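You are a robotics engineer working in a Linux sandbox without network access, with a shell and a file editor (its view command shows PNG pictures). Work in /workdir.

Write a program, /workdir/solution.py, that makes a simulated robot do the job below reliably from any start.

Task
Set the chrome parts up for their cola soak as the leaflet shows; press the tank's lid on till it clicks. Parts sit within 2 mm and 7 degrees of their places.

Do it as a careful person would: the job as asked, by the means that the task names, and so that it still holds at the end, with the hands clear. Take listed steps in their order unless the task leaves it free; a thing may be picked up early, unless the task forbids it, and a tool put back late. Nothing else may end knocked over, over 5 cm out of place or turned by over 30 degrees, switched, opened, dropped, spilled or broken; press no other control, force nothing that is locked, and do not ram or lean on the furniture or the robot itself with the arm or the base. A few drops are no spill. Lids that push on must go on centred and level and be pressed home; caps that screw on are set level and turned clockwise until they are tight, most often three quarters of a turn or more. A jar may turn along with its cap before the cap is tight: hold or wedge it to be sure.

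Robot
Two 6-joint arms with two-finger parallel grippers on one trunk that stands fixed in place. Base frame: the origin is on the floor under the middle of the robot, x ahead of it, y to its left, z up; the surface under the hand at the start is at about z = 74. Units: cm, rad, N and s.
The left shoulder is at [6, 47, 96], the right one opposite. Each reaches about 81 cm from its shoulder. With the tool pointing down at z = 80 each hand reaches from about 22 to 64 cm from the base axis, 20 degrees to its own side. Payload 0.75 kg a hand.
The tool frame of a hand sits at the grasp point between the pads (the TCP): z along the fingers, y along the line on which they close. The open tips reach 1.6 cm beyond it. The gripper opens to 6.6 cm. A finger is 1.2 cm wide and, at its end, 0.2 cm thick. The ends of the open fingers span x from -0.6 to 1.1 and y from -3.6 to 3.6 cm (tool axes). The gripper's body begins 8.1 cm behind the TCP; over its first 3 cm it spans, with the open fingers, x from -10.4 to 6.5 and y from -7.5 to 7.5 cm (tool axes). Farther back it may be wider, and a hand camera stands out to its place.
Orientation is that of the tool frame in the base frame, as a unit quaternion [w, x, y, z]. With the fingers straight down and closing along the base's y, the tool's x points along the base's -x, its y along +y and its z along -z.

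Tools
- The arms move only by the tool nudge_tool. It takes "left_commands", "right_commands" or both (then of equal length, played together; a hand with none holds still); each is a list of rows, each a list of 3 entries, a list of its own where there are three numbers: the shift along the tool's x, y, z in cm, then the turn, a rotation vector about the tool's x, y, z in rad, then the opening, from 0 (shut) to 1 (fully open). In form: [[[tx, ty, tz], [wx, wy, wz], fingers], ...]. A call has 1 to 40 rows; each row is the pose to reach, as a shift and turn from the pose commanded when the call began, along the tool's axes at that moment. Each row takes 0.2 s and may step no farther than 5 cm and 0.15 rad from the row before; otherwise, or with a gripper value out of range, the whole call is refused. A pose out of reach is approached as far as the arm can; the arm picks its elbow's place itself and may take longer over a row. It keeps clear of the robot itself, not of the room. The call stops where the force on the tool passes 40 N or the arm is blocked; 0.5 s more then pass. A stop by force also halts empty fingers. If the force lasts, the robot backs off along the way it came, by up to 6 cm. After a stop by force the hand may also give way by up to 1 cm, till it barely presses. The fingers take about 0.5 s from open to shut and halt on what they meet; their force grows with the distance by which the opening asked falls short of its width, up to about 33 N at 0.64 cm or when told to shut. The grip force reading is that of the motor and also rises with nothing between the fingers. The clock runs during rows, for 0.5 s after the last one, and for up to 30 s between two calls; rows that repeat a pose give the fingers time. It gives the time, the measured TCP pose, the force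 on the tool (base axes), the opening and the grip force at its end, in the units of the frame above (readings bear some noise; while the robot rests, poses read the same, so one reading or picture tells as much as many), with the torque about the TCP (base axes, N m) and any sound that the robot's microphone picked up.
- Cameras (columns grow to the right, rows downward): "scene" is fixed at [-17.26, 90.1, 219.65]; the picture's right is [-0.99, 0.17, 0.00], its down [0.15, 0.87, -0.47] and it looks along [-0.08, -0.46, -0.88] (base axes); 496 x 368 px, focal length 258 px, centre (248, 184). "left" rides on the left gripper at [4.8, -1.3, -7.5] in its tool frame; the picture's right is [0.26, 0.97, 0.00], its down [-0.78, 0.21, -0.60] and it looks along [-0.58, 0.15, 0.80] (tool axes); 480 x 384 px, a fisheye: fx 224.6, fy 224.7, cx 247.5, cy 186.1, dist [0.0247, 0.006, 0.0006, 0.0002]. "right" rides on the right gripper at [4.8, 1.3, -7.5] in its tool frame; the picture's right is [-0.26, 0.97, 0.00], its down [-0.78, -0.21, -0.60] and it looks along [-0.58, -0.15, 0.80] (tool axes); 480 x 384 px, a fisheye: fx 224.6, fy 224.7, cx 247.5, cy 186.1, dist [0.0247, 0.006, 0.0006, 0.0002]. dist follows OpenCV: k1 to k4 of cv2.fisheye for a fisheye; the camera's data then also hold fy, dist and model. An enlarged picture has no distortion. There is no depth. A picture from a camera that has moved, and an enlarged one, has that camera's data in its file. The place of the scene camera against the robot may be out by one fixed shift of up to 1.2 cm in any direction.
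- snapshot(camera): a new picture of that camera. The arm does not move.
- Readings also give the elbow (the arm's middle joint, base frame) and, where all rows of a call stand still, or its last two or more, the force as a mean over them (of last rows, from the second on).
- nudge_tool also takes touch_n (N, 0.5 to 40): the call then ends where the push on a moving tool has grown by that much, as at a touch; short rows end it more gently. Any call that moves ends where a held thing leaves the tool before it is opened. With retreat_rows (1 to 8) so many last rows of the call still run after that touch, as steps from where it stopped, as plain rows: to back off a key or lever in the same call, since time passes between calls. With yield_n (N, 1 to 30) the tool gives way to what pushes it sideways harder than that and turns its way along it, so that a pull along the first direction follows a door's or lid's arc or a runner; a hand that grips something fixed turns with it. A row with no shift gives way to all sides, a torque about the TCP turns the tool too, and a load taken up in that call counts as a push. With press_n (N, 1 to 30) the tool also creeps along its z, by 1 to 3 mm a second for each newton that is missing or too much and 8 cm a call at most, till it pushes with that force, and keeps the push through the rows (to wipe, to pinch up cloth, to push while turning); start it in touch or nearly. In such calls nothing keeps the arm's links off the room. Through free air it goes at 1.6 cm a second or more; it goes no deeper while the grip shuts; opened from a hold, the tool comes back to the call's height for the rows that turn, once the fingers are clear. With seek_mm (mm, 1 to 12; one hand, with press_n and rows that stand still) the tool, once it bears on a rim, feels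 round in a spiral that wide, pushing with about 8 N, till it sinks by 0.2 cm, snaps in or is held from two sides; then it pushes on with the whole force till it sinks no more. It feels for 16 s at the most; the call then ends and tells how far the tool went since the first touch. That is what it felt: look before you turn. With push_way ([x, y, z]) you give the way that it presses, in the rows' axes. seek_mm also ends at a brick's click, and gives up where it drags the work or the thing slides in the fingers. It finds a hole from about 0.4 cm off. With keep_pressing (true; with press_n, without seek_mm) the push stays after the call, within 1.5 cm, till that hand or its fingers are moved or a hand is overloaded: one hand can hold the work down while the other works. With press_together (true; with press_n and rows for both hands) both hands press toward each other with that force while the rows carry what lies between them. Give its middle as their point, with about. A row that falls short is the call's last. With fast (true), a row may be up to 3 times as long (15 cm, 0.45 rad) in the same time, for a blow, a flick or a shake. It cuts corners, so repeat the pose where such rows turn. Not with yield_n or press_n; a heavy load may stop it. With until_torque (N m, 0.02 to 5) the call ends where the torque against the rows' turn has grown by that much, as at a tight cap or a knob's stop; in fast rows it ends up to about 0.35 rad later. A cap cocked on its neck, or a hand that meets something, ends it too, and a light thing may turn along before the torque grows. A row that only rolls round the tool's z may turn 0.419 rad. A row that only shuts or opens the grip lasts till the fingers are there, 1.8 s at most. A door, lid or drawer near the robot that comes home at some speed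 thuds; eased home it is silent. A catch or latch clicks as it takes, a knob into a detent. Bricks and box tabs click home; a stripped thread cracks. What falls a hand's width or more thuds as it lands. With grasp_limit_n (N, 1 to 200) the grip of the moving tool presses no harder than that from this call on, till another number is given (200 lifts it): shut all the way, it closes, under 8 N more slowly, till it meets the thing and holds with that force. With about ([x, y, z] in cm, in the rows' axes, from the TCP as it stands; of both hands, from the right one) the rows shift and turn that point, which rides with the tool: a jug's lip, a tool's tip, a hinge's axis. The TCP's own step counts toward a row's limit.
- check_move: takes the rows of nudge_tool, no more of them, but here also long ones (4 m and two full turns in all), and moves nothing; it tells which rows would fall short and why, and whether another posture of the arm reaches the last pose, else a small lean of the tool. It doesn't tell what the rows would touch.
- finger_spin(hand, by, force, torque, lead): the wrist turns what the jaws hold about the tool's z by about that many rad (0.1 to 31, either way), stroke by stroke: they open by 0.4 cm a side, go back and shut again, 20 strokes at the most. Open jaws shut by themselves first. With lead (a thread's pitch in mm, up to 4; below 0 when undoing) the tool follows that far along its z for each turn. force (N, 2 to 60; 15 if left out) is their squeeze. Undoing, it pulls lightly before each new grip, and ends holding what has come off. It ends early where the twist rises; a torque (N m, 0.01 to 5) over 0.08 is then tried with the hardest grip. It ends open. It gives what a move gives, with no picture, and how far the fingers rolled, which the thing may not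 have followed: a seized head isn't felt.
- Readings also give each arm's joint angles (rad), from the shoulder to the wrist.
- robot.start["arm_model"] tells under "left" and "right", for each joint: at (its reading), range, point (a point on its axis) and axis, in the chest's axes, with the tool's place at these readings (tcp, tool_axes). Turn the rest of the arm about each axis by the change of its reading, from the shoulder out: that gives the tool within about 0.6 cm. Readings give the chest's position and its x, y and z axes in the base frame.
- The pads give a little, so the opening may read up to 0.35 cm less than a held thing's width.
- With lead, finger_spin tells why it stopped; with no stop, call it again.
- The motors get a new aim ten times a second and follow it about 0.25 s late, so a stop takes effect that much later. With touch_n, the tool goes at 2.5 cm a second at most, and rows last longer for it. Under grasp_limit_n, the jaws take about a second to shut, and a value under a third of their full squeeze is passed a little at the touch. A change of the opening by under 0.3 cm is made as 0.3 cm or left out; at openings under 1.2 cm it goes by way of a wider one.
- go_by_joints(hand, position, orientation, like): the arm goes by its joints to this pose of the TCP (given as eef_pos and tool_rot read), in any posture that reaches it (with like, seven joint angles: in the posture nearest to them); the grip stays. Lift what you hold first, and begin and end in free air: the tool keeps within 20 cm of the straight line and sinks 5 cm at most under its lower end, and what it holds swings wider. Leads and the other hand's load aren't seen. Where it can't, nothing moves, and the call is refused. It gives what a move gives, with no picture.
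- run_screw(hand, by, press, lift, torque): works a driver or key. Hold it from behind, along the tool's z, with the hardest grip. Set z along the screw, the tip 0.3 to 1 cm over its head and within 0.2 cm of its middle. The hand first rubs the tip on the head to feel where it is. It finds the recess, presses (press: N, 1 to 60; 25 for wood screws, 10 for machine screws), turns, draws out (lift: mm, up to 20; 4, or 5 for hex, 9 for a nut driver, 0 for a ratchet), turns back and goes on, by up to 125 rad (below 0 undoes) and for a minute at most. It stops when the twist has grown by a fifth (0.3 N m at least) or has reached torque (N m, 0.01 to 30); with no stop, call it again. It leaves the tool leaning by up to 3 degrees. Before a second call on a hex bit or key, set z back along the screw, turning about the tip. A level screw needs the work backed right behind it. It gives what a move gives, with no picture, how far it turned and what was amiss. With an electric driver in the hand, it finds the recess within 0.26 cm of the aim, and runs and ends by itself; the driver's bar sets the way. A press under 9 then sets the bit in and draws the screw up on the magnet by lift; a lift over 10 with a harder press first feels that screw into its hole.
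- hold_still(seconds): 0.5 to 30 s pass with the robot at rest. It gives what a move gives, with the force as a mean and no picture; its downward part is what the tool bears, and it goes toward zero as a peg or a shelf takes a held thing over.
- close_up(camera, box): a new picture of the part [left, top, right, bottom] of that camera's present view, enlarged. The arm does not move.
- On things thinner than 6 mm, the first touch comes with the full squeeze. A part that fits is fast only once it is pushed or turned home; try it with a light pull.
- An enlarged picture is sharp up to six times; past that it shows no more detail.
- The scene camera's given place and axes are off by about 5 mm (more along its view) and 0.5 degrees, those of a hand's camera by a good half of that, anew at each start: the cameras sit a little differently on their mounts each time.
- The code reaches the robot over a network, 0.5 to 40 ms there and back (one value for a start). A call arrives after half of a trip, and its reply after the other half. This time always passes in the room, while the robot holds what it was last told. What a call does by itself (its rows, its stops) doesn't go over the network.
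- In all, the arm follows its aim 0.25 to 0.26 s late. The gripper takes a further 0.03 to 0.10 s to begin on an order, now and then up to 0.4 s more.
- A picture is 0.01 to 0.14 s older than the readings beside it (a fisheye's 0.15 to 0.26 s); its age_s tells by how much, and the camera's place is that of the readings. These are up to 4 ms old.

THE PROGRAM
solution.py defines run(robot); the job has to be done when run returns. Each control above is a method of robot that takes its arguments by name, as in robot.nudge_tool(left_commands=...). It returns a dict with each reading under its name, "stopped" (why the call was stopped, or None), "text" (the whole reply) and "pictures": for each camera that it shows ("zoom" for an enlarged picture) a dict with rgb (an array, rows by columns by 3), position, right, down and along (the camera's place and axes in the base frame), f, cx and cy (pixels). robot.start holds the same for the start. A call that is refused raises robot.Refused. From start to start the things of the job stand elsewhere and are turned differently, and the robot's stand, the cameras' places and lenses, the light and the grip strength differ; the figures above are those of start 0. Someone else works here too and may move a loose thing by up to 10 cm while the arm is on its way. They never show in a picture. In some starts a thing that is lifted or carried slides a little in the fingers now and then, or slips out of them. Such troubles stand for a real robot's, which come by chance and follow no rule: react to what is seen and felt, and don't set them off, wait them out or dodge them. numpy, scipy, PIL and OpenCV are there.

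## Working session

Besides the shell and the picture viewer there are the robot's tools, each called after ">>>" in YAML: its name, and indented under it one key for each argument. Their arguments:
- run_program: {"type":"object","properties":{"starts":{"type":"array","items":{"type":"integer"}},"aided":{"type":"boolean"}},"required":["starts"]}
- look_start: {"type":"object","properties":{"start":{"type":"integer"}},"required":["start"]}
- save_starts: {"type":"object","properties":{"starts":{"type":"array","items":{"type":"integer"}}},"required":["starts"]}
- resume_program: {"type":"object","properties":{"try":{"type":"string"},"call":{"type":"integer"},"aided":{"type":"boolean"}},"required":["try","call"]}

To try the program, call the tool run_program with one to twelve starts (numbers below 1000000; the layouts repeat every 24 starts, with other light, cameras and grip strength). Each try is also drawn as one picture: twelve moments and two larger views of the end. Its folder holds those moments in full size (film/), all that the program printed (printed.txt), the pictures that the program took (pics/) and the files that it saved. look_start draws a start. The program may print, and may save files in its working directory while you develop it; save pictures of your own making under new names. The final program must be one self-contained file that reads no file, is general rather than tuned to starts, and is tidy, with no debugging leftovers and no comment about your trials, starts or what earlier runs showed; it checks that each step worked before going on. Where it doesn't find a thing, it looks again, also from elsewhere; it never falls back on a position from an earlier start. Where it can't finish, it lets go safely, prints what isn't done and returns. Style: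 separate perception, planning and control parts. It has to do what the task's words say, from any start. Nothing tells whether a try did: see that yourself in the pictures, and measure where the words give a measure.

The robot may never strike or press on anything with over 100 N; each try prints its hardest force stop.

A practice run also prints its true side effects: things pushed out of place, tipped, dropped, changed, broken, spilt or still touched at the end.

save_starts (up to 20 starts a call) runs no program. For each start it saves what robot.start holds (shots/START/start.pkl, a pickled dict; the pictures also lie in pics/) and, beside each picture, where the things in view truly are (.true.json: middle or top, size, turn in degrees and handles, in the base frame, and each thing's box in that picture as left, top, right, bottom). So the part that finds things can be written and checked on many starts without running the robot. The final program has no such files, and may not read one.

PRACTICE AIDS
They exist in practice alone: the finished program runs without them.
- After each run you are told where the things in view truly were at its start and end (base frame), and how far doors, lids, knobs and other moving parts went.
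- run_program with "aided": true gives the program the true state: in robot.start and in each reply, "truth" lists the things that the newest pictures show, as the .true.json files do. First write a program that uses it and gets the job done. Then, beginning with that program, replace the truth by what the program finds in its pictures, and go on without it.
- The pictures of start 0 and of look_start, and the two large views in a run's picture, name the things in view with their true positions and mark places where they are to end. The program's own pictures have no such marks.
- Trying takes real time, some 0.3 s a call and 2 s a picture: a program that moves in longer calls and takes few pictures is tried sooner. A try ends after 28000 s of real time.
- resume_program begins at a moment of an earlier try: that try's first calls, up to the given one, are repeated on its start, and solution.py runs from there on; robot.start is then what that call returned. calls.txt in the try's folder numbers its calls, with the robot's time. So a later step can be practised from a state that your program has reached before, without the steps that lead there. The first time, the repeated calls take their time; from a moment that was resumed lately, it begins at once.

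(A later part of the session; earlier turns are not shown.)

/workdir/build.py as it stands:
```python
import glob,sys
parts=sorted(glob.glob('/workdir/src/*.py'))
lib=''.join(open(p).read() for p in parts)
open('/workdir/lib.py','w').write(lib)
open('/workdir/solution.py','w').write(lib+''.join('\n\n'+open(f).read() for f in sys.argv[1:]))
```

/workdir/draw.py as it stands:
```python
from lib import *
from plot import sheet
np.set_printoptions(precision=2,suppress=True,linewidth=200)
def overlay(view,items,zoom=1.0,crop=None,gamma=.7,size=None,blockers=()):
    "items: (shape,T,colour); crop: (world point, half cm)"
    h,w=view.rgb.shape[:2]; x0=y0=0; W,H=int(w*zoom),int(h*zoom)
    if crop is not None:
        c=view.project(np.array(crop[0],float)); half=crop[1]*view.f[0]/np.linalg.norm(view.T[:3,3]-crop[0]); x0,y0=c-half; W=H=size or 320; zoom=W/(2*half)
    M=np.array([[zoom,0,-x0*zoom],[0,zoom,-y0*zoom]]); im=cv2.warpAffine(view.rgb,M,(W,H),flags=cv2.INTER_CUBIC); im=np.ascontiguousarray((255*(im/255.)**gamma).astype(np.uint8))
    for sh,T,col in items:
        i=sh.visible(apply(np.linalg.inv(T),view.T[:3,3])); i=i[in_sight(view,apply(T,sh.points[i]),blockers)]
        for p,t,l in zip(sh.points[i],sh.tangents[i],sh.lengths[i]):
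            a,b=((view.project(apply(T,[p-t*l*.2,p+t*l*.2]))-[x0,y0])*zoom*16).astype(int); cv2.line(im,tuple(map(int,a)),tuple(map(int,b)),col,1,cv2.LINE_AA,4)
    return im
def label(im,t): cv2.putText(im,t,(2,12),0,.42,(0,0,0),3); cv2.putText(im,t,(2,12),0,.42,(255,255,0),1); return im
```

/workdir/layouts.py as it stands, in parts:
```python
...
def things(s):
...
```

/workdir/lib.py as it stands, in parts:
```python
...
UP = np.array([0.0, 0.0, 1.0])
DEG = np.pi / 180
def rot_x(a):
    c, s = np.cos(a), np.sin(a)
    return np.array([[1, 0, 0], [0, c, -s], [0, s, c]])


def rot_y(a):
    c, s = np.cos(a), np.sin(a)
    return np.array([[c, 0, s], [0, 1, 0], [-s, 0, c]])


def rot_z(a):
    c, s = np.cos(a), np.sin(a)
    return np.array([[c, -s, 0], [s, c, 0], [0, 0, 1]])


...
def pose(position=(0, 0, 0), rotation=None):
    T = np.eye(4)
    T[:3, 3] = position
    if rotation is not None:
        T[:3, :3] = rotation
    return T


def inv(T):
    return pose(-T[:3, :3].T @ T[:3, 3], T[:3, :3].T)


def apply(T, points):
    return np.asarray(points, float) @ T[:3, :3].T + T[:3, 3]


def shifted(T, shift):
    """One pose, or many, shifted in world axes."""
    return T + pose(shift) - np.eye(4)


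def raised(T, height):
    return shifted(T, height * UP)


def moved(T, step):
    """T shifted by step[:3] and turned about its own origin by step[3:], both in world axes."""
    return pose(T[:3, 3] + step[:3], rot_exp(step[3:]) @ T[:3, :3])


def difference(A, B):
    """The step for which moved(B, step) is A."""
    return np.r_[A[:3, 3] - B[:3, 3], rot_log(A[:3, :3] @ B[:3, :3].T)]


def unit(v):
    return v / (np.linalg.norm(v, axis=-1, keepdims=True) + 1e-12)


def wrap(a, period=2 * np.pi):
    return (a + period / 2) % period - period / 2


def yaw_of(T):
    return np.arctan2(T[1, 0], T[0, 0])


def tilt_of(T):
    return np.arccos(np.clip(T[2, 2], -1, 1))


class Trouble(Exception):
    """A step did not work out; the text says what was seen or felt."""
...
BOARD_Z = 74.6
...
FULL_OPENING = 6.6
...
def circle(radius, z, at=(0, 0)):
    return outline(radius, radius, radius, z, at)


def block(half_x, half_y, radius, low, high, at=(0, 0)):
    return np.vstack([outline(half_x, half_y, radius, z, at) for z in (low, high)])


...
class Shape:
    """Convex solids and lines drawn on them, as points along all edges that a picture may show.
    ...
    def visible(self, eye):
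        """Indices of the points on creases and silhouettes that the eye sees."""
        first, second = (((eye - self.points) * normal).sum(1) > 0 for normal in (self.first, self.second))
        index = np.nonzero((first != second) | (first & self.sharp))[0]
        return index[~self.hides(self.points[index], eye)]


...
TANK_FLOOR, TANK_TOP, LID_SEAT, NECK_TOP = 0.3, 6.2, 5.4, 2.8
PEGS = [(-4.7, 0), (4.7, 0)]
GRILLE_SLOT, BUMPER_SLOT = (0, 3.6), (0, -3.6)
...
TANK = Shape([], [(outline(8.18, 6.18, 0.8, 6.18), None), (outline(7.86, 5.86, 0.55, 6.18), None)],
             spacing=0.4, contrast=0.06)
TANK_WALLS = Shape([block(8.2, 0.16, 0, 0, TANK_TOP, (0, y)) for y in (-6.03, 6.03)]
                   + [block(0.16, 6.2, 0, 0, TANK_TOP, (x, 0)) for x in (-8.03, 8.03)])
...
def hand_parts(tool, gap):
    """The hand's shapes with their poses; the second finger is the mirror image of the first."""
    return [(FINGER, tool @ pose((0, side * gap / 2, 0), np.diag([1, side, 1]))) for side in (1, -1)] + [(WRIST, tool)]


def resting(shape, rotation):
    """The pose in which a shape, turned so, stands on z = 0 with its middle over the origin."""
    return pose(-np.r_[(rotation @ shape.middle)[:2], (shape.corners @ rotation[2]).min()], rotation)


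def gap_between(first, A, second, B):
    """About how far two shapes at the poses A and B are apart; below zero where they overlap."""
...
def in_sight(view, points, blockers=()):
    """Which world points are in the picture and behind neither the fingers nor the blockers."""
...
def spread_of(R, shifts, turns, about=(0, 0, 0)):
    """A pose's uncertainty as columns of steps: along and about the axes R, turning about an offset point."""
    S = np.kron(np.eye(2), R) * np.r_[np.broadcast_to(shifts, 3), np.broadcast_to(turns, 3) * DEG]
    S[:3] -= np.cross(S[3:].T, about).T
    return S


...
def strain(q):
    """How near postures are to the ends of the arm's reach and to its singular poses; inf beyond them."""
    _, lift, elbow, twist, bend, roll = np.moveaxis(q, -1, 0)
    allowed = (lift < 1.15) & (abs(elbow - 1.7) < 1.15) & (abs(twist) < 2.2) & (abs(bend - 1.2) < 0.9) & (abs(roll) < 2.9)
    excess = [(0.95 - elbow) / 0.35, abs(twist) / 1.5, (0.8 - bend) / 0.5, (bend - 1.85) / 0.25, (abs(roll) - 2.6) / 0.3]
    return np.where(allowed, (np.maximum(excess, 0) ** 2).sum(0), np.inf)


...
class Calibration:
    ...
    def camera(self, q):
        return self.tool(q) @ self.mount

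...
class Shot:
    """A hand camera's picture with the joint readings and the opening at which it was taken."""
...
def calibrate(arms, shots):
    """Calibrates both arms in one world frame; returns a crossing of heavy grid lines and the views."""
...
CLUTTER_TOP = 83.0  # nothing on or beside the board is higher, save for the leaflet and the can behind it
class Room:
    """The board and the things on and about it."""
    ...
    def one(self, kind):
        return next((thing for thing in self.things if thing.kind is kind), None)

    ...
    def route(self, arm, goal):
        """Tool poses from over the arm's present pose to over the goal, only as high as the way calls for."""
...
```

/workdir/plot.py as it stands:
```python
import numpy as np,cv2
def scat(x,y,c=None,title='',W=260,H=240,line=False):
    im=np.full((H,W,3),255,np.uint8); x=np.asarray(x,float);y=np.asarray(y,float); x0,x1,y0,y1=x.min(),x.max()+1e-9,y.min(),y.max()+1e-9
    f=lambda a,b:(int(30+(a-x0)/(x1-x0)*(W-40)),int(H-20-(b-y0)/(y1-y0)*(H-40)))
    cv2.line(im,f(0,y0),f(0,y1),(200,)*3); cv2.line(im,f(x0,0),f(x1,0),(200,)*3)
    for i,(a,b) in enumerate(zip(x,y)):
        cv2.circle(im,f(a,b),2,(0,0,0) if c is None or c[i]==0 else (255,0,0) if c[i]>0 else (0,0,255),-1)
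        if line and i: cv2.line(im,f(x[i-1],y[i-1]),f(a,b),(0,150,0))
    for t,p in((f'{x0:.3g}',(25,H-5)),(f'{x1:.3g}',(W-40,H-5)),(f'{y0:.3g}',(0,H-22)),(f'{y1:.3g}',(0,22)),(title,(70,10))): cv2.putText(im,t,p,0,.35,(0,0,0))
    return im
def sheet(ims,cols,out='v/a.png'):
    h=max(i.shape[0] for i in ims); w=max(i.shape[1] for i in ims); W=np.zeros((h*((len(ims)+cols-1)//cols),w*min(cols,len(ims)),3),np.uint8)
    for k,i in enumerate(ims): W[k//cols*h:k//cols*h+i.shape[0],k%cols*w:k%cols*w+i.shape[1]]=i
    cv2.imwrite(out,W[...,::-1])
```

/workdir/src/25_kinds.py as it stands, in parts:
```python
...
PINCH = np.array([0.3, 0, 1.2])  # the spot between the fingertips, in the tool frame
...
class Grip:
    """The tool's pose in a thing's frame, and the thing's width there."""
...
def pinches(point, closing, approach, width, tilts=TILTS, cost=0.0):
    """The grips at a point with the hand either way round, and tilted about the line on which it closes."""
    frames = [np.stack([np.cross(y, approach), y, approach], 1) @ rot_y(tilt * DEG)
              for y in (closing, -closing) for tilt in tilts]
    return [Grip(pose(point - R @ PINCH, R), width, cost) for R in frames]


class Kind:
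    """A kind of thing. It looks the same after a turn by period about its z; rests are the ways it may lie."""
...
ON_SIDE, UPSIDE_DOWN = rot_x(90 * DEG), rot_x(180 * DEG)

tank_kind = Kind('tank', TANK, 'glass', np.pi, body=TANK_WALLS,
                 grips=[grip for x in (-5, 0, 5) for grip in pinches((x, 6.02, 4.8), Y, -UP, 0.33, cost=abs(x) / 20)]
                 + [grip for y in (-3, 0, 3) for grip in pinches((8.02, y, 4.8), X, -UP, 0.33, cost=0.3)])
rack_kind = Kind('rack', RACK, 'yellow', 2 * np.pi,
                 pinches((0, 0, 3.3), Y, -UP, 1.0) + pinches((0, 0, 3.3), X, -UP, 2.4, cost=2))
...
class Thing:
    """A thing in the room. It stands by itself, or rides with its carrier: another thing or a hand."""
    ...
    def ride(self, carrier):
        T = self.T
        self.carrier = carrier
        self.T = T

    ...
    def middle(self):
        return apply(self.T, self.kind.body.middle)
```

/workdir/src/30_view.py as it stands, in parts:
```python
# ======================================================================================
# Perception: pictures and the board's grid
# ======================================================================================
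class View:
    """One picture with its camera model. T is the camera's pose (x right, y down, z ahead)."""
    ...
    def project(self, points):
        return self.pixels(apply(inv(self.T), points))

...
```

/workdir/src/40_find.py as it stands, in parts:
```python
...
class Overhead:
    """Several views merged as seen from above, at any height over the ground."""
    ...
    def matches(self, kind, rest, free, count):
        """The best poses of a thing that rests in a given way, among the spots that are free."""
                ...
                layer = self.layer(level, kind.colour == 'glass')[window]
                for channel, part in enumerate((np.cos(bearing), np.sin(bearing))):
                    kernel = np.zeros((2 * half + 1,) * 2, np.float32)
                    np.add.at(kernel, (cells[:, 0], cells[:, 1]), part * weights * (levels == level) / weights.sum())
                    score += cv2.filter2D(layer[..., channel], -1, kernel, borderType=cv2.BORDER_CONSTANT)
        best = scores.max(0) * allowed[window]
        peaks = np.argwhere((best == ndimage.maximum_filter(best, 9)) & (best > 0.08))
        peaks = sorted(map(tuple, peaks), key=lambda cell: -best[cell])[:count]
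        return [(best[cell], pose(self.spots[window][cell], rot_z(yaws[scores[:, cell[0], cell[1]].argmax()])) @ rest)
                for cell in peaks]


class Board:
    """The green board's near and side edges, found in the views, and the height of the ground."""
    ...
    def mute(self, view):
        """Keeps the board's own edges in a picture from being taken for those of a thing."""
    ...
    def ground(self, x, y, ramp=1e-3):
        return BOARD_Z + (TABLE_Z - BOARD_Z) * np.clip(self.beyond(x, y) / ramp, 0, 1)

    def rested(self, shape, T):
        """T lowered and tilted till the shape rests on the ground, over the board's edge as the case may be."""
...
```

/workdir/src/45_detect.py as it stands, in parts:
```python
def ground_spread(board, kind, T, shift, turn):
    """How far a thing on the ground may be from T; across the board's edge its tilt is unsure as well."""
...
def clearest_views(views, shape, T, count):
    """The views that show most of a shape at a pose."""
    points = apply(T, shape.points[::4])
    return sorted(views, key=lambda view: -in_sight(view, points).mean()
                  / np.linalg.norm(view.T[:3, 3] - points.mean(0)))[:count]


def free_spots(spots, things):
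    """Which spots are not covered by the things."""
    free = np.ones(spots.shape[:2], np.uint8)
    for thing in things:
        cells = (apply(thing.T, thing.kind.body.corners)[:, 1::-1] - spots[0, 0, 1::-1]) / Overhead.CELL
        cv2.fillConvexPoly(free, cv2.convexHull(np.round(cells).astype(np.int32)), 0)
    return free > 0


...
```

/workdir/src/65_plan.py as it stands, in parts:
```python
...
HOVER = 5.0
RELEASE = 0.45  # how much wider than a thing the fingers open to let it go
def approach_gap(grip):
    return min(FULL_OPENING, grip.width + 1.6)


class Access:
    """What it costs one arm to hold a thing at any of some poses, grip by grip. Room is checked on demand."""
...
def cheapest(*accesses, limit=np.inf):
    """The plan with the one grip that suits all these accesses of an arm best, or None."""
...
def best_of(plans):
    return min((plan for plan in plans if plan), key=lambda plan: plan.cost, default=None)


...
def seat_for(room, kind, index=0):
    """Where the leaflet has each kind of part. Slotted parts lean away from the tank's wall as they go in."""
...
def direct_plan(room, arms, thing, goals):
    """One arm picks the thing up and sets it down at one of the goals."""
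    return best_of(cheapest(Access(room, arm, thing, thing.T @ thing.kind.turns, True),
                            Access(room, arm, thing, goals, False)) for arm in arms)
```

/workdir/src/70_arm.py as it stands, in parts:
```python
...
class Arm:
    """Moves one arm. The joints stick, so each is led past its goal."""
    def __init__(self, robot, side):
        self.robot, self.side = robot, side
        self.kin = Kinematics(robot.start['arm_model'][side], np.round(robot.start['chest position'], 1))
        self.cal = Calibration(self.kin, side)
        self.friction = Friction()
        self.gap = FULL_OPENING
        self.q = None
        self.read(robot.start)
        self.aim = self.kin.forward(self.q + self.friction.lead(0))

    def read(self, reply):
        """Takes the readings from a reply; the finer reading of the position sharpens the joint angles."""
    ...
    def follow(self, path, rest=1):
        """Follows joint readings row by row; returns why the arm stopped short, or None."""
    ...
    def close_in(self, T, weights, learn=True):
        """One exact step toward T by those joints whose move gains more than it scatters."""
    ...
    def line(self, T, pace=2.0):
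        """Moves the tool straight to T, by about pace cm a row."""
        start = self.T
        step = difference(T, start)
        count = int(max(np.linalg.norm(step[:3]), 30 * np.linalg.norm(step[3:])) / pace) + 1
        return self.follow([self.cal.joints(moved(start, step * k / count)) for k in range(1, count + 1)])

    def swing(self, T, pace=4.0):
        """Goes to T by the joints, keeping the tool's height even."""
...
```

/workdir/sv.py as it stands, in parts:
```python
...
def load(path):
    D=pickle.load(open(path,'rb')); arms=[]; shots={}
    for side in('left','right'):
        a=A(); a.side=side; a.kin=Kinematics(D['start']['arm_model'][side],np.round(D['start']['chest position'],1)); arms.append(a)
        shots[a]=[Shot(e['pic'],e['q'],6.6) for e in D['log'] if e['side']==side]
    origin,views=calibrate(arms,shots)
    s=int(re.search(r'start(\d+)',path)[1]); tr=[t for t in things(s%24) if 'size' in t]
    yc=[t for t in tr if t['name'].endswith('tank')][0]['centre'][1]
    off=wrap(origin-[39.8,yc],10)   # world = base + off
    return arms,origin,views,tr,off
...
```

```bash
cd /workdir && python3 - <<'E'
s=open('src/45_detect.py').read()
a=s.index('def free_spots')
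s=s[:a]+'''def free_spots(overhead, board, things):
    """Which spots of the work area are not covered by the things."""
    free = (overhead.spots[..., 0] < board.near + 30).astype(np.uint8)
    for thing in things:
        cells = (apply(thing.T, thing.kind.body.corners)[:, 1::-1] - overhead.spots[0, 0, 1::-1]) / Overhead.CELL
        cv2.fillConvexPoly(free, cv2.convexHull(np.round(cells).astype(np.int32)), 0)
    return free > 0


def candidates(overhead, board, kind, known):
    """Fitted poses at which a thing of a kind may lie clear of the known things, the best first."""
    free, fits = free_spots(overhead, board, known), []
    for rest in kind.rests:
        for T in overhead.matches(kind, rest, free, 5 if kind.colour == 'grey' else 2):
            T = board.rested(kind.body, T)
            fit = fit_shape(kind.shape, T, clearest_views(overhead.views, kind.shape, T, 4),
                            ground_spread(board, kind, T, 0.2, 15 / kind.body.radius), starts=2)
            fit.quality *= 1 if rest[2, 2] > 0 else 0.75
            if fit.quality > 0.15 and all(gap_between(kind.body, fit.T, t.kind.body, t.T) > -0.2 for t in known):
                fits.append(fit)
    return sorted(fits, key=lambda fit: -fit.quality)[:6]


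def detect(views, board, kinds, known):
    """A pose for each of the kinds, or None. Chrome parts look alike, so they are shared out together."""
    overhead, known, poses = Overhead(views, board), list(known), {}
    for index, kind in enumerate(kinds):
        for fit in candidates(overhead, board, kind, known)[:1] if kind.colour != 'grey' else ():
            poses[index] = fit.T
            known.append(Thing(kind, fit.T))
    chrome = {index: kind for index, kind in enumerate(kinds) if kind.colour == 'grey'}
    found = {kind: [(kind, fit) for fit in candidates(overhead, board, kind, known)] for kind in set(chrome.values())}
    clash = {(a, b) for (first, a), (second, b) in itertools.product(sum(found.values(), []), repeat=2)
             if a is b or gap_between(first.body, a.T, second.body, b.T) < -0.2}
    choices = itertools.product(*([fit for _, fit in found[kind]] + [None] for kind in chrome.values()))
    best = max((fits for fits in choices if clash.isdisjoint(itertools.combinations(fits, 2))),
               key=lambda fits: sum(fit.quality for fit in fits if fit))
    poses.update({index: fit.T for index, fit in zip(chrome, best) if fit})
    return [poses.get(index) for index in range(len(kinds))]
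'''
open('src/45_detect.py','w').write(s)
s=open('src/40_find.py').read()
s=s.replace('''        return [(best[cell], pose(self.spots[window][cell], rot_z(yaws[scores[:, cell[0], cell[1]].argmax()])) @ rest)
                for cell in peaks]''','''        return [pose(self.spots[window][i, j], rot_z(yaws[scores[:, i, j].argmax()])) @ rest for i, j in peaks]''')
open('src/40_find.py','w').write(s)
s=open('src/25_kinds.py').read()
a=s.index("tank_kind = "); b=s.index("rack_kind = ")
s=s[:a]+'''tank_kind = Kind('tank', TANK, 'glass', np.pi, body=TANK_WALLS,
                 grips=[grip for x in (-5, 0, 5) for grip in pinches((x, -6.02, 4.8), Y, -UP, 0.33, cost=abs(x) / 20)]
                 + [grip for x in (-8.02, 8.02) for y in (-3, 0) for grip in pinches((x, y, 4.8), X, -UP, 0.33, cost=0.4)])
'''+s[b:]
open('src/25_kinds.py','w').write(s)
E
cat >> src/65_plan.py <<'E'


def plan_station(room, arms):
    """A place for the tank that both arms reach from above, and the things that are in its way there."""
    tank, footprint = room.one(tank_kind), Shape([block(8.2, 6.2, 0.8, -0.6, TANK_TOP)], spacing=1)
    stations = np.array([pose((room.board.near + x, y, BOARD_Z), rot_z((yaw - 90) * DEG))
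                         for x in np.arange(6.8, 14, 1.4) for y in range(-10, 11, 2) for yaw in (-12, 0, 12)])
    hands = np.array([[pose((*spot, 2), rot_y(tilt * DEG) @ UPSIDE_DOWN @ rot_z(roll))
                       for tilt in (-15, 15) for roll in (0, np.pi)] for spot in PEGS + [GRILLE_SLOT]])
    reach = sum(strain(arm.cal.joints(stations[:, None, None] @ hands)).clip(0, 8).min(2).mean(1) for arm in arms)
    best = (np.inf, None, [])
    for cost, station in sorted(zip(reach, stations), key=lambda option: option[0]):
        if cost > best[0]:
            break
        way = [moved(tank.T, difference(station, tank.T) * s) for s in (0.25, 0.5, 0.75)]
        blocking = [thing for thing in room.things if thing is not tank
                    and any(gap_between(footprint, T, thing.kind.body, thing.T) < margin
                            for T, margin in zip([station] + way, (2.2, 0.8, 0.8, 0.8)))]
        cost += sum(0.7 if thing.kind.colour == 'grey' else 1.5 if thing.kind.grips else np.inf for thing in blocking)
        best = min(best, (cost, station, blocking), key=lambda option: option[0])
    if best[1] is None:
        raise Trouble('there is no room for the tank within reach')
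    return best[1:]


def free_places(room, arm, thing, rest, reserved=(), count=4):
    """Poses at which an arm may set a thing down with room all round, well within its reach."""
    board, body = room.board, thing.kind.body
    spots = np.array(list(itertools.product(np.arange(28, 63, 2.0), np.arange(board.right, board.left, 2.0))))
    beyond = board.beyond(*spots.T)
    spots = np.c_[spots, board.ground(*spots.T)]
    others = [(other.kind.body, other.T) for other in room.things if other is not thing] + list(reserved)
    points = np.vstack([apply(T, shape.points[::3]) for shape, T in others])[:, :2]
    space = np.linalg.norm(spots[:, None, :2] - points, axis=2).min(1) - body.radius
    for shape, T in others:
        space[(abs(apply(inv(T), spots)[:, :2]) < shape.corners.max(0)[:2]).all(1)] = -1
    span = np.linalg.norm((spots - arm.kin.shoulder)[:, :2], axis=1)
    costs = (np.linalg.norm(spots - thing.middle, axis=1) / 15 + np.maximum(4 - space, 0) / 2 + 0.8 * (beyond > 0)
             + np.maximum(abs(span - 44) - 8, 0) / 3)
    costs[(space < 1.2) | (abs(beyond) < body.radius + 0.6) | (spots[:, 0] + body.radius > board.near + 31)] = np.inf
    return [pose(spots[k], rot_z(yaw)) @ resting(body, rest) for k in np.argsort(costs)[:count] if costs[k] < np.inf
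            for yaw in np.arange(0, 6.28, 30 * DEG)]


def parking_plan(room, arms, thing, rest, reserved=()):
    """One arm picks the thing up and sets it down on a free spot."""
    places = [(arm, free_places(room, arm, thing, rest, reserved)) for arm in arms]
    return best_of(direct_plan(room, [arm], thing, goals) for arm, goals in places if goals)


def lookout(arm, eye):
    """A tool pose that puts the camera at the eye, looking about straight down, with the hand high enough."""
    tools = np.array([pose(eye, UPSIDE_DOWN @ rot_z(roll) @ rot_x(-pitch)) @ inv(arm.cal.mount)
                      for roll in np.arange(0, 360, 15) * DEG for pitch in np.array([10, 20, 30]) * DEG])
    corners = np.vstack([apply(T, shape.corners) for shape, T in hand_parts(np.eye(4), FULL_OPENING)])
    points = corners @ tools[:, :3, :3].transpose(0, 2, 1) + tools[:, None, :3, 3]
    joints = arm.cal.joints(tools)
    costs = strain(joints) + 0.15 * abs(joints - arm.q).sum(1) + 0.8 * np.arccos(-(tools @ arm.cal.mount)[:, 2, 2])
    costs[(points[..., 2].min(1) < CLUTTER_TOP + 1) | (points[..., 0].max(1) > 69)] = np.inf
    return tools[costs.argmin()] if costs.min() < np.inf else None
E
cat > src/75_eyes.py <<'E'


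# ======================================================================================
# Perception on the robot: looking at the room and at single things
# ======================================================================================

SURVEY_SPOTS = np.array([(42, 36), (57, 34), (57, 19), (54, 4), (44, 15), (34, 4), (34, 22)])
SURVEY_HEIGHT = 98.0


class Eyes:
    """Takes pictures with the hands' cameras and keeps the things' poses up to date."""

    def __init__(self, robot, arms):
        self.robot, self.arms = robot, arms
        self.room = None
        self.rounds = 0

    def shoot(self, arm):
        arm.read(self.robot.hold_still(seconds=0.5))
        return Shot(self.robot.snapshot(camera=arm.side)['pictures'][arm.side], arm.q, arm.opening)

    def view(self, arm):
        shot = self.shoot(arm)
        anchor(arm.cal, shot, self.room.board.origin)
        view = shot.view(arm.cal)
        self.room.board.mute(view)
        return view

    def enlarged(self, arm, view, thing):
        """A closer picture of a thing, if it is small in the view."""
        uv = view.project(apply(thing.T, thing.kind.shape.corners))
        size = view.rgb.shape[1::-1]
        half = int(np.ptp(uv, axis=0).max() / 2) + 18
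        if half > 130:
            return view
        x, y = np.clip((uv.max(0) + uv.min(0)) / 2, half, np.subtract(size, half)).astype(int).tolist()
        reply = self.robot.close_up(camera=arm.side, box=[x - half, y - half, x + half, y + half])
        closer = View(reply['pictures']['zoom'], view.T)
        closer.blockers = view.blockers
        self.room.board.mute(closer)
        return closer

    def tour(self, arm, take):
        """Takes a picture from each of the spots over one arm's half of the table; each round has other spots."""
        shift = 2.5 * min(self.rounds, 1) * np.array([np.cos(2.4 * self.rounds), np.sin(2.4 * self.rounds)])
        pictures = []
        for x, y in SURVEY_SPOTS + shift:
            tool = lookout(arm, (x, y * arm.sign, SURVEY_HEIGHT))
            if tool is not None:
                arm.swing(tool)
                pictures.append(take(arm))
        arm.park()
        return pictures

    def survey(self):
        """Views of the whole work area. The first ones also calibrate the arms and show the board."""
        for arm in self.arms:
            arm.park()
        self.rounds += 1
        if self.room:
            return [view for arm in self.arms for view in self.tour(arm, self.view)]
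        origin, views = calibrate(self.arms, {arm: self.tour(arm, self.shoot) for arm in self.arms})
        self.room = Room(Board(views, origin))
        for view in views:
            self.room.board.mute(view)
        return views

    def fit(self, arm, view, thing, spread):
        """Fits a thing in a view, leaving out what other things hide of it."""
        blockers = [(other.kind.body, other.T, 0.1) for other in self.room.things
                    if other is not thing and other.kind.colour not in ('glass', 'blue')]
        return fit_shape(thing.kind.shape, thing.T, [self.enlarged(arm, view, thing)], spread, blockers)

    def standing(self, arm, view, thing, shift=0.25):
        """Sharpens the pose of a thing that stands on the ground or in its place."""
        turn = 45 * shift / thing.kind.body.radius if thing.kind.period or tilt_of(thing.T) > 0.5 else 0.01
        if thing.carrier:
            spread = spread_of(np.eye(3), (shift, shift, 0.06), (0.4, 0.4, turn))
        else:
            spread = ground_spread(self.room.board, thing.kind, thing.T, shift, turn)
        fit = self.fit(arm, view, thing, spread)
        if fit.quality < SURE[thing.kind.colour]:
            raise Trouble(f'the {thing.kind.name} is not where it was')
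        thing.T = fit.T

    def held(self, arm, view, thing):
        """Measures how a thing sits in the fingers; it may have slid in them."""
        R, about = arm.T[:3, :3], apply(arm.T, PINCH) - thing.T[:3, 3]
        fits = [self.fit(arm, view, thing, spread_of(R, (shift, 0.03, shift), (1.5, turn, 1.5), about))
                for shift, turn in ((0.12, 2),)]
        fit = max(fits, key=lambda fit: fit.quality)
        if fit.quality < SURE[thing.kind.colour]:
            raise Trouble(f'the {thing.kind.name} does not show in the fingers')
        thing.T = fit.T


SURE = dict(yellow=0.2, blue=0.25, red=0.2, wood=0.2, glass=0.2, grey=0.15)
E
cat > src/80_hands.py <<'E'


# ======================================================================================
# Control: picking, carrying and fitting
# ======================================================================================

class Hands:
    """The skills of the two arms, each checked by the cameras and the readings."""

    def __init__(self, arms, eyes):
        self.arms, self.eyes, self.room = arms, eyes, eyes.room

    def travel(self, arm, goal):
        for other in self.arms:
            if other is not arm:
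                other.park()
        vias = self.room.route(arm, goal)
        stopped = arm.line(vias[0]) if vias[0][2, 3] > arm.T[2, 3] + 0.5 else None
        stopped = stopped or arm.follow([arm.cal.joints(via) for via in vias[1:]])
        if stopped:
            raise Trouble(f'the {arm.side} arm was stopped on its way: {stopped}')
        arm.line(goal)

    def look_at(self, arm, thing, height=20):
        """A view of a thing from above it."""
        toward = unit(arm.kin.shoulder - thing.middle) * [1, 1, 0]
        for back in (0, 4, 8, 12):
            tool = lookout(arm, np.r_[thing.middle[:2], BOARD_Z + height] + back * toward)
            if tool is not None:
                self.travel(arm, tool)
                return self.eyes.view(arm)
        raise Trouble(f'the {arm.side} camera cannot get over the {thing.kind.name}')

    def check_grip(self, arm, thing, width):
        if abs(arm.opening - width + 0.1) > min(0.55, 0.5 * width + 0.1):
            raise Trouble(f'the fingers stand at {arm.opening:.1f} cm, so they do not hold the {thing.kind.name}')

    def pick(self, thing, plan):
        arm, grip = plan.arm, inv(thing.T) @ plan.poses[0] @ plan.grip.T
        self.travel(arm, raised(thing.T @ grip, HOVER))
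        self.eyes.standing(arm, self.eyes.view(arm), thing)
        tool = thing.T @ grip
        arm.grip(approach_gap(plan.grip))
        arm.line(raised(tool, 2.8))
        arm.settle(raised(tool, 2.8), 0.15, 2)
        arm.settle(tool, 0.09, 4, np.array([1, 1, 0.7, 2, 2, 3]))
        if np.linalg.norm(arm.T[:3, 3] - tool[:3, 3]) > 0.45:
            raise Trouble(f'the fingers did not get round the {thing.kind.name}')
        arm.grip(0)
        self.check_grip(arm, thing, plan.grip.width)
        thing.ride(arm)
        thing.local = shifted(thing.local, -Y * apply(thing.local @ grip, PINCH)[1])
        thing.width = plan.grip.width

    def release(self, arm, thing, host=None):
        arm.grip(min(FULL_OPENING, max(1.3, thing.width + RELEASE)))
        thing.ride(host)
        tool = arm.T
        arm.close_in(raised(tool, 2.0), np.array([1, 1, 0.4, 2, 2, 3]))
        arm.line(raised(tool, HOVER + 1.5))
        arm.grip(FULL_OPENING)

    def regard(self, arm, thing, host=None):
        """Looks how a thing sits in the fingers, and where its host is."""
        self.check_grip(arm, thing, thing.width)
        view = self.eyes.view(arm)
        self.eyes.held(arm, view, thing)
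        if host:
            self.eyes.standing(arm, view, host, 0.15)

    def best_goal(self, arm, thing, goals):
        """Of some poses for the held thing, the one that suits its present grip best."""
        plan = cheapest(Access(self.room, arm, thing, goals, False, [Grip(inv(thing.local), thing.width)]))
        if plan is None:
            raise Trouble(f'the {thing.kind.name} cannot be set down as it is held')
        return plan.poses[0]

    def set_down(self, arm, thing, goal):
        self.travel(arm, raised(goal, 1.5) @ inv(thing.local))
        self.regard(arm, thing)
        arm.settle(raised(goal, 0.5) @ inv(thing.local), 0.12, 2)
        arm.close_in(raised(goal, -0.25) @ inv(thing.local), np.array([1, 1, 1, 2, 2, 2]), False)
        self.release(arm, thing)
        thing.T = goal
        self.eyes.standing(arm, self.eyes.view(arm), thing)

    def drag(self, tank, station):
        plan = best_of(cheapest(Access(self.room, arm, tank, [tank.T], True),
                                Access(self.room, arm, tank, [station], False)) for arm in self.arms)
        if plan is None:
            raise Trouble('the tank is out of reach')
        arm = plan.arm
        self.pick(tank, plan)
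        arm.line(raised(arm.T, 0.4))
        arm.line(raised(station, 0.4) @ inv(tank.local), 0.8)
        arm.settle(station @ inv(tank.local), 0.2, 2)
        self.release(arm, tank)
        tank.T = pose(np.r_[tank.T[:2, 3], BOARD_Z], rot_z(yaw_of(tank.T)))
        self.eyes.standing(arm, self.look_at(arm, tank), tank, 0.5)

    def insert(self, arm, thing, seat):
        goal = inv(seat.host.T) @ self.best_goal(arm, thing, seat.poses(thing.kind))
        weights = np.array([1, 1, 0.4, 2, 2, 0.8 * thing.kind.body.radius * bool(thing.kind.period) + 1])

        def tool(height):
            return raised(seat.host.T @ goal, height) @ inv(thing.local)

        self.travel(arm, tool(seat.depth + 2.5))
        self.regard(arm, thing, seat.host)
        for attempt in range(4):
            arm.settle(tool(seat.depth + 0.4), 0.045, 5, weights)
            self.regard(arm, thing, seat.host)
            if np.linalg.norm(weights * difference(tool(seat.depth + 0.4), arm.T)) < 0.06:
                break
        for height in np.linspace(seat.depth + 0.4, -0.2, int(seat.depth / 1.5) + 2)[1:]:
            arm.close_in(tool(height), weights, False)
        self.regard(arm, thing, seat.host)
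        return difference(thing.T, seat.host.T @ goal)
E
python3 - <<'E'
s=open('/workdir/src/70_arm.py').read()
s=s.replace("        self.robot, self.side = robot, side\n","        self.robot, self.side, self.sign = robot, side, 1 if side == 'left' else -1\n")
s+='''
    def park(self):
        """Takes the hand up and back to its own side."""
        home = pose((27, 36 * self.sign, 102), rot_z(-0.5 * self.sign) @ rot_y(np.pi))
        if np.linalg.norm(home[:3, 3] - self.T[:3, 3]) > 6:
            if self.T[2, 3] < CLUTTER_TOP + 3:
                self.line(raised(self.T, CLUTTER_TOP + 4 - self.T[2, 3]))
            self.swing(home)
'''
open('/workdir/src/70_arm.py','w').write(s)
E
cat > dev.py <<'E'
# ---- dev instrumentation
import pickle,time
np.set_printoptions(precision=2,suppress=True,linewidth=200)
LOG=open('log.txt','w'); REC=[]; CROPS=[]
def log(*a): print(f'[{len(REC)}]',*a,file=LOG,flush=True)
def fmt(d): return '(%.1f %.1f %.1f mm; %.1f %.1f %.1f deg)'%tuple(np.asarray(d)*np.r_[10,10,10,57.3,57.3,57.3])
class Rec:
    def __init__(s,r): s.r=r; s.start=r.start; s.Refused=r.Refused; s.truth=r.start.get('truth')
    def __getattr__(s,n):
        def f(**k):
            try: rep=getattr(s.r,n)(**k)
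            except s.r.Refused as e: log('REFUSED',n,str(e)[:200]); REC.append((n,k,None)); raise
            REC.append((n,k,{a:(b if a!='pictures' else {c:{x:y for x,y in p.items() if x!='rgb'} for c,p in b.items()}) for a,b in rep.items()}))
            if rep.get('truth'): s.truth=rep['truth']
            if rep.get('stopped'): log('STOP',n,rep['stopped'])
            for l in rep['text'].split('\n'):
                if any(w in l for w in('sound','heard','click','thud','short')): log('TEXT',l[:200])
            return rep
        return f
def overlay_(view,sh,T,blockers,text,size=300):
    uv=view.project(apply(T,sh.corners)); c=(uv.max(0)+uv.min(0))/2; half=min(np.ptp(uv,axis=0).max()*.6+4,260); z=size/(2*half); o=c-half
    im=cv2.warpAffine(view.rgb,np.array([[z,0,-o[0]*z],[0,z,-o[1]*z]]),(size,size),flags=cv2.INTER_LINEAR); im=np.ascontiguousarray((255*(im/255.)**.7).astype(np.uint8))
    i=sh.visible(apply(inv(T),view.T[:3,3])); i=i[in_sight(view,apply(T,sh.points[i]),blockers)]
    for p in (view.project(apply(T,sh.points[i]))-o)*z: cv2.circle(im,(int(p[0]+.5),int(p[1]+.5)),0,(255,0,255),-1)
    cv2.putText(im,text,(2,12),0,.42,(0,0,0),3); cv2.putText(im,text,(2,12),0,.42,(255,255,0),1); return im
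_fit=fit_shape; _efit=Eyes.fit; CUR=[None]
def fit_shape(shape,guess,views,spread,blockers=(),starts=4):
    f=_fit(shape,guess,views,spread,blockers,starts)
    if CUR[0]:
        t=f'{CUR[0]} q{f.quality:.2f}'; log('fit',t,'seen %.0f'%f.seen,fmt(difference(f.T,guess))); CROPS.append(overlay_(views[0],shape,f.T,blockers,f'{len(REC)} {t}'))
    return f
def efit(self,arm,view,thing,*a,**k):
    CUR[0]=thing.kind.name+(' held' if isinstance(thing.carrier,Arm) else '')
    try: return _efit(self,arm,view,thing,*a,**k)
    finally: CUR[0]=None
Eyes.fit=efit
_anchor=anchor
def anchor(cal,shot,origin):
    b=cal.camera(shot.q); ok=_anchor(cal,shot,origin)
    if tuple(origin)!=(0,0): log('anchor',ok,fmt(difference(cal.camera(shot.q),b)))
    return ok
def traced(cls,n,show=lambda *a:''):
    g=getattr(cls,n)
    def f(self,*a,**k):
        log(n,*[getattr(getattr(x,'kind',0),'name',None) or getattr(x,'side',None) or getattr(getattr(x,'arm',0),'side','') for x in a]); r=g(self,*a,**k); t=show(self,a,r)
        if t: log(' ->',n,t)
        return r
    setattr(cls,n,f)
for n in('pick','set_down','drag','insert','release'): traced(Hands,n)
_settle=Arm.settle
def settle(self,T,*a):
    n=len(REC); r=_settle(self,T,*a); log('settle',len(REC)-n,'%.2f'%r,fmt(difference(self.T,T))); return r
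Arm.settle=settle
def finish(robot):
    pickle.dump(dict(rec=REC,start={k:v for k,v in robot.start.items() if k!='pictures'}),open('rec.pkl','wb'))
    for k in range(0,len(CROPS),24):
        c=CROPS[k:k+24]; c=c+[0*c[0]]*(-len(c)%6); cv2.imwrite(f'fits{k//24}.jpg',np.vstack([np.hstack(c[i:i+6]) for i in range(0,len(c),6)])[...,::-1])
E
cat > t_a.py <<'E'
def run(robot):
    robot=Rec(robot)
    try:
        arms=[Arm(robot,s) for s in('left','right')]; eyes=Eyes(robot,arms); views=eyes.survey(); room=eyes.room
        kinds=[rack_kind,lid_kind,funnel_kind,tank_kind,stand_kind,rim_kind,rim_kind,grille_kind,bumper_kind]
        room.things=[Thing(k,T) for k,T in zip(kinds,detect(views,room.board,kinds,[]))]
        tank=room.one(tank_kind)
        if tank.T[0,1]<0: tank.T=tank.T@pose(rotation=rot_z(np.pi))
        for t in room.things: log(t.kind.name,t.T[:3,3],'%.0f %.0f'%(yaw_of(t.T)/DEG,tilt_of(t.T)/DEG))
        H=Hands(arms,eyes); station,blocking=plan_station(room,arms); log(station[:3,3],yaw_of(station)/DEG,[t.kind.name for t in blocking])
        for t in blocking:
            plan=parking_plan(room,arms,t,np.eye(3),[(TANK_WALLS,station)]); H.pick(t,plan); H.set_down(plan.arm,t,plan.poses[1])
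        H.drag(tank,station)
        for t,i in zip([room.things[k] for k in(0,5,6,7,8,1)],(0,0,1,0,0,0)):
            seat=seat_for(room,t.kind,i); plan=direct_plan(room,arms,t,seat.poses(t.kind)); log('plan',t.kind.name,plan and plan.cost)
            H.pick(t,plan); d=H.insert(plan.arm,t,seat); log('RESULT',t.kind.name,fmt(d)); H.release(plan.arm,t,seat.host)
            t.T=min(seat.T@t.kind.turns,key=lambda T:np.linalg.norm(difference(T,t.T)))
            v=eyes.view(plan.arm); eyes.standing(plan.arm,v,seat.host,.15); eyes.standing(plan.arm,v,t,.15); log('AFTER',t.kind.name,t.local[:3,3])
        for a in arms: a.park()
    except Trouble as e: print('trouble',e)
    finally: finish(robot)
E
python3 build.py dev.py t_a.py && python3 -c "import lib"; df -h /workdir | tail -1
```

```text
/dev/vda        252G  1.9G   80G   3% /
```

>>> run_program:
  starts: [0]

```text
start 0: the program ran to its end; ended at 134 s after 88 calls; force stops 0; side effects: sk rack is still touched; picture: runs/016_start0/film.png
truly, at the start (base frame, cm): yellow soak rack middle [60.8, 24.9, 76.9], turned 136.0 degrees; large chrome rim middle [41.1, 30.7, 75.5], turned -96.0 degrees; large chrome rim middle [39.3, 19.1, 75.5], turned -61.0 degrees; large chrome grille middle [39.2, 25.6, 76.1], turned 170.0 degrees; long chrome bumper middle [35.8, -6.2, 75.7], turned -53.0 degrees; small red funnel middle [45.9, -10.6, 77.1], turned 8.0 degrees; blue tank lid middle [59.8, -22.5, 76.0], turned -90.0 degrees; glass soak tank middle [57.8, 1.0, 77.7], turned -90.0 degrees; wooden funnel stand middle [45.3, -20.5, 75.6], turned -90.0 degrees; green project board middle [64.8, 1.0, 74.3], turned -90.0 degrees; shipping label middle [45.5, -43.0, 81.5], turned -90.0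 degrees; label feeder middle [48.1, -43.0, 77.7], turned -90.0 degrees; teal club t-shirt middle [50.4, 54.1, 78.1], its own corners (two of the hem, then the upper outer ends) [[36.9, 58.5, 74.2], [50.5, 55.9, 74.1], [41.9, 46.5, 74.3], [43.5, 62.0, 74.1]], the middle of its top edge [64.4, 53.2, 74.9], 13% lying open
truly, at the end (base frame, cm): yellow soak rack middle [44.9, 6.1, 85.4], turned -100.0 degrees; large chrome rim middle [41.1, 30.7, 75.5], turned -96.0 degrees; large chrome rim middle [39.3, 19.1, 75.5], turned -61.0 degrees; large chrome grille middle [39.2, 25.6, 76.1], turned 170.0 degrees; long chrome bumper middle [35.8, -6.2, 75.7], turned -53.0 degrees; small red funnel middle [45.9, -10.6, 77.1], turned 8.0 degrees; blue tank lid middle [59.8, -22.5, 76.0], turned -90.0 degrees; glass soak tank middle [44.9, 6.2, 77.7], turned -100.0 degrees; green project board middle [64.8, 1.0, 74.3], turned -90.0 degrees; shipping label middle [45.5, -43.0, 81.5], turned -90.0 degrees; wooden funnel stand middle [45.3, -20.5, 75.6], turned -90.0 degrees; label feeder middle [48.1, -43.0, 77.7], turned -90.0 degrees; brown carton left wall middle [28.0, -59.0, 74.8], turned to 2.0 degrees (shut 90.0, open 0.0); chrome soak leaflet middle [80.9, 1.0, 87.9], turned -90.0 degrees; brown carton left bottom flap middle [19.5, -59.0, 74.8], turned to 0.0 degrees (shut 90.0, open 0.0); brown carton left top flap middle [36.5, -59.0, 74.8], turned to 0.0 degrees (shut 90.0, open 0.0)
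truly, parts that move: brown carton left wall turns from 90 (shut) to 0 (open) degrees: 2 at the start, 2 to 2 on the way, 2 at the end; brown carton left bottom flap turns from 90 (shut) to 0 (open) degrees: 0 at the start, 0 to 0 on the way, 0 at the end; brown carton left top flap turns from 90 (shut) to 0 (open) degrees: 0 at the start, 0 to 0 on the way, 0 at the end; brown carton front bottom flap turns from 90 (shut) to 0 (open) degrees: 0 at the start, 0 to 0 on the way, 0 at the end; brown carton front top flap turns from 90 (shut) to 0 (open) degrees: 0 at the start, 0 to 0 on the way, 0 at the end
trouble out of sight
```

```bash
cd /workdir && cat runs/016_start0/log.txt; ls runs/016_start0; tail -5 runs/016_start0/calls.txt | cut -c1-200
```

```text
[46] rack [60.62 24.98 74.67] 135 0
[46] lid [ 59.65 -22.43  74.58] 90 0
[46] funnel [ 45.75 -10.53  74.6 ] -0 0
[46] tank [57.6   1.11 74.58] -90 0
[46] funnel stand [ 45.15 -20.43  74.58] -0 0
[46] rim [40.95 30.77 74.61] -0 0
[46] rim [ 51.36 -29.68  76.48] -179 94
[46] grille [39.14 25.69 74.58] 170 1
[46] bumper [35.72 -6.14 74.57] 127 5
[46] [44.42  6.   74.6 ] -102.0 []
[46] drag tank 
[46] pick tank left
[50] anchor True (-1.3 -1.7 0.3 mm; 0.1 -0.1 -0.0 deg)
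[50] fit tank q0.82 seen 50 (0.1 -0.1 -0.2 mm; -0.0 0.2 -0.1 deg)
[54] settle 2 0.22 (0.6 -1.7 3.0 mm; -1.2 -0.2 0.1 deg)
[58] settle 4 0.14 (-0.8 0.6 -1.2 mm; -0.1 0.7 -0.0 deg)
[63] settle 2 0.22 (1.2 1.7 -0.6 mm; -1.2 0.8 0.6 deg)
[63] release left tank
[71] anchor True (-0.4 -0.7 -0.4 mm; 0.1 -0.0 -0.0 deg)
[71] fit tank q0.70 seen 58 (5.3 2.4 -1.1 mm; 0.3 -0.5 1.6 deg)
[71] plan rack 0.7807802444401849
[71] pick rack left
[75] anchor True (0.8 0.7 0.5 mm; 0.0 0.1 -0.0 deg)
[76] fit rack q0.65 seen 199 (0.2 0.1 -0.2 mm; -0.1 0.1 -0.0 deg)
[78] settle 0 0.13 (0.8 1.0 0.2 mm; 0.3 -0.2 -0.6 deg)
[82] settle 4 0.24 (-2.0 -0.2 -1.7 mm; 0.0 1.2 0.0 deg)
[83] insert left rack 
[88] anchor True (-0.5 -0.7 -0.2 mm; 0.1 0.1 0.1 deg)
[88] fit rack held q0.56 seen 121 (0.6 -0.3 0.0 mm; 0.1 -0.9 0.3 deg)
calls.txt
film
film.png
fits0.jpg
log.txt
pics
printed.txt
rec.pkl
solution.py
84 125.9 s nudge_tool
85 132.0 s nudge_tool
86 132.9 s nudge_tool
87 133.9 s hold_still
88 133.9 s snapshot
```

View /workdir/runs/016_start0/fits0.jpg

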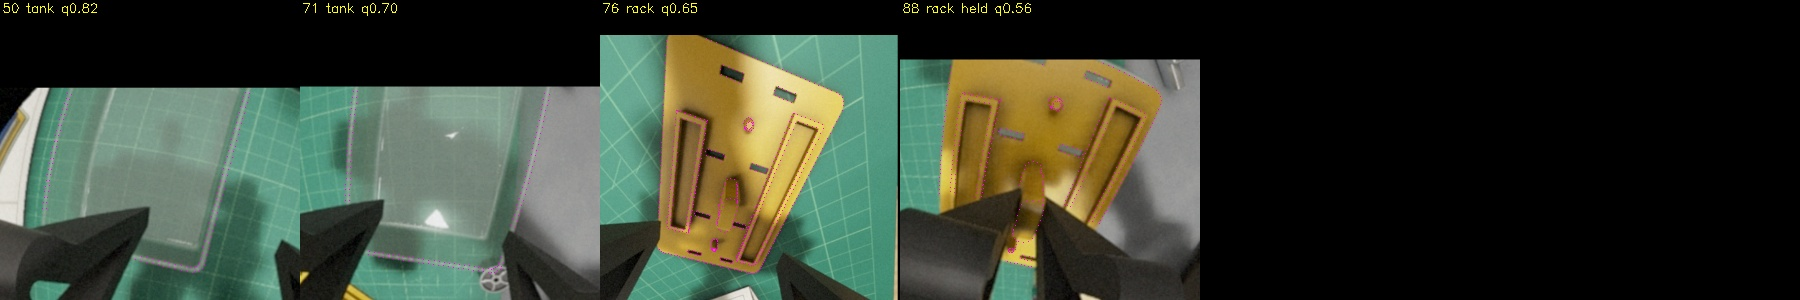

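```bash
cd /workdir && ls runs/016_start0/pics | head -8 && cat > replay.py <<'E'
from draw import *
import pickle,glob,re,time,lib
from layouts import things
class End(Exception): pass
class Replay:
    class Refused(Exception): pass
    def __init__(s,d):
        s.d=d; D=pickle.load(open(d+'/rec.pkl','rb')); s.rec=D['rec']; s.start=D['start']; s.i=0
        s.files=sorted(glob.glob(d+'/pics/*.png')); s.files=[f for f in s.files if not f.split('/')[-1].startswith('000')]
        s.files.sort(key=lambda f:int(f.split('/')[-1].split('_')[0])); s.pic={}; k=0
        for i,(n,_,r) in enumerate(s.rec):
            if r and r.get('pictures'): s.pic[i]=s.files[k] if k<len(s.files) else None; k+=1
    def reply(s,i):
        r=dict(s.rec[i][2])
        if i in s.pic: r['pictures']={c:dict(p,rgb=np.ascontiguousarray(cv2.imread(s.pic[i])[...,::-1])) for c,p in r['pictures'].items()}
        return r
    def __getattr__(s,n):
        def f(**k):
            while s.i<len(s.rec) and s.rec[s.i][0]!=n: s.i+=1
            if s.i>=len(s.rec): raise End
            s.i+=1
            if s.rec[s.i-1][2] is None: raise s.Refused()
            return s.reply(s.i-1)
        return f
def first_survey(d):
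    R=Replay(d); arms=[Arm(R,x) for x in('left','right')]; shots={a:[] for a in arms}; seen=[]
    for i,(n,k,r) in enumerate(R.rec):
        if n=='snapshot':
            a=arms[k['camera']=='right']
            if len(seen)==14 or (seen and seen[-1]=='right' and a.side=='left'): break
            a.read(R.rec[i-1][2]); shots[a].append(Shot(R.reply(i)['pictures'][a.side],a.q,a.opening)); seen.append(a.side)
    origin,views=calibrate(arms,shots); B=Board(views,origin); [B.mute(v) for v in views]
    tr=[t for t in things(int(re.search(r'start(\d+)',d)[1])%24) if 'size' in t]; yc=[t for t in tr if t['name'].endswith('tank')][0]['centre'][1]
    return arms,B,views,tr,wrap(origin-[39.8,yc],10)
E
cat > d3.py <<'E'
from replay import *
import sys
arms,B,views,tr,off=first_survey(sys.argv[1]); O=Overhead(views,B)
known=[]; ims=[]
for k in (rack_kind,lid_kind,funnel_kind,tank_kind,stand_kind,rim_kind,grille_kind,bumper_kind):
    F=candidates(O,B,k,known)
    near=lambda T:min((np.linalg.norm(apply(T,k.body.middle)[:2]-off-t['centre'][:2]),t['name'].split()[-1]) for t in tr)
    print(k.name,' | '.join(f"{f.quality:.2f} s{f.seen:.0f} r{f.T[2,2]:.0f} {near(f.T)[1][:4]+' %.1f'%near(f.T)[0] if near(f.T)[0]<4 else f.T[:2,3].round()}" for f in F[:6]))
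    if k.colour!='grey': known.append(Thing(k,F[0].T))
    if k.name in sys.argv[2:]:
        for f in F[:4]: ims+=[label(overlay(v,[(k.shape,f.T,(255,0,255))],crop=(apply(f.T,k.shape.middle),k.shape.radius*1.3),size=220),'%.2f'%f.quality) for v in clearest_views(views,k.shape,f.T,4)]
if ims: sheet(ims,8)
E
rm -f v/a.png; python3 d3.py runs/016_start0 rim
```

```text
000_left.json
000_left.png
000_right.json
000_right.png
000_scene.json
000_scene.png
006_left.json
006_left.png
rack 0.45 s744 r1 rack 0.0
lid 0.70 s462 r1 lid 0.0 | 0.30 s450 r1 lid 2.8
funnel 0.51 s115 r1 funn 0.0 | 0.19 s155 r0 funn 3.6
tank 0.59 s230 r1 tank 0.0 | 0.40 s241 r1 tank 4.0
funnel stand 0.62 s97 r1 stan 0.0
rim 0.33 s89 r1 rim 0.0 | 0.32 s74 r-0 [ 51. -30.] | 0.31 s53 r-1 rim 0.0 | 0.31 s84 r1 rim 0.1 | 0.30 s49 r-1 rim 0.1 | 0.23 s54 r-0 rim 0.2
grille 0.44 s89 r1 gril 0.1 | 0.27 s108 r1 [ 52. -26.] | 0.26 s95 r1 bump 1.8 | 0.20 s92 r0 rim 2.0 | 0.17 s96 r1 [ 50. -36.] | 0.16 s91 r1 [ 48. -36.]
bumper 0.30 s214 r1 bump 0.0 | 0.23 s145 r0 [ 48. -37.] | 0.20 s189 r1 bump 3.0 | 0.19 s186 r0 bump 1.1 | 0.16 s174 r-0 bump 2.6 | 0.15 s191 r-0 bump 3.3
```

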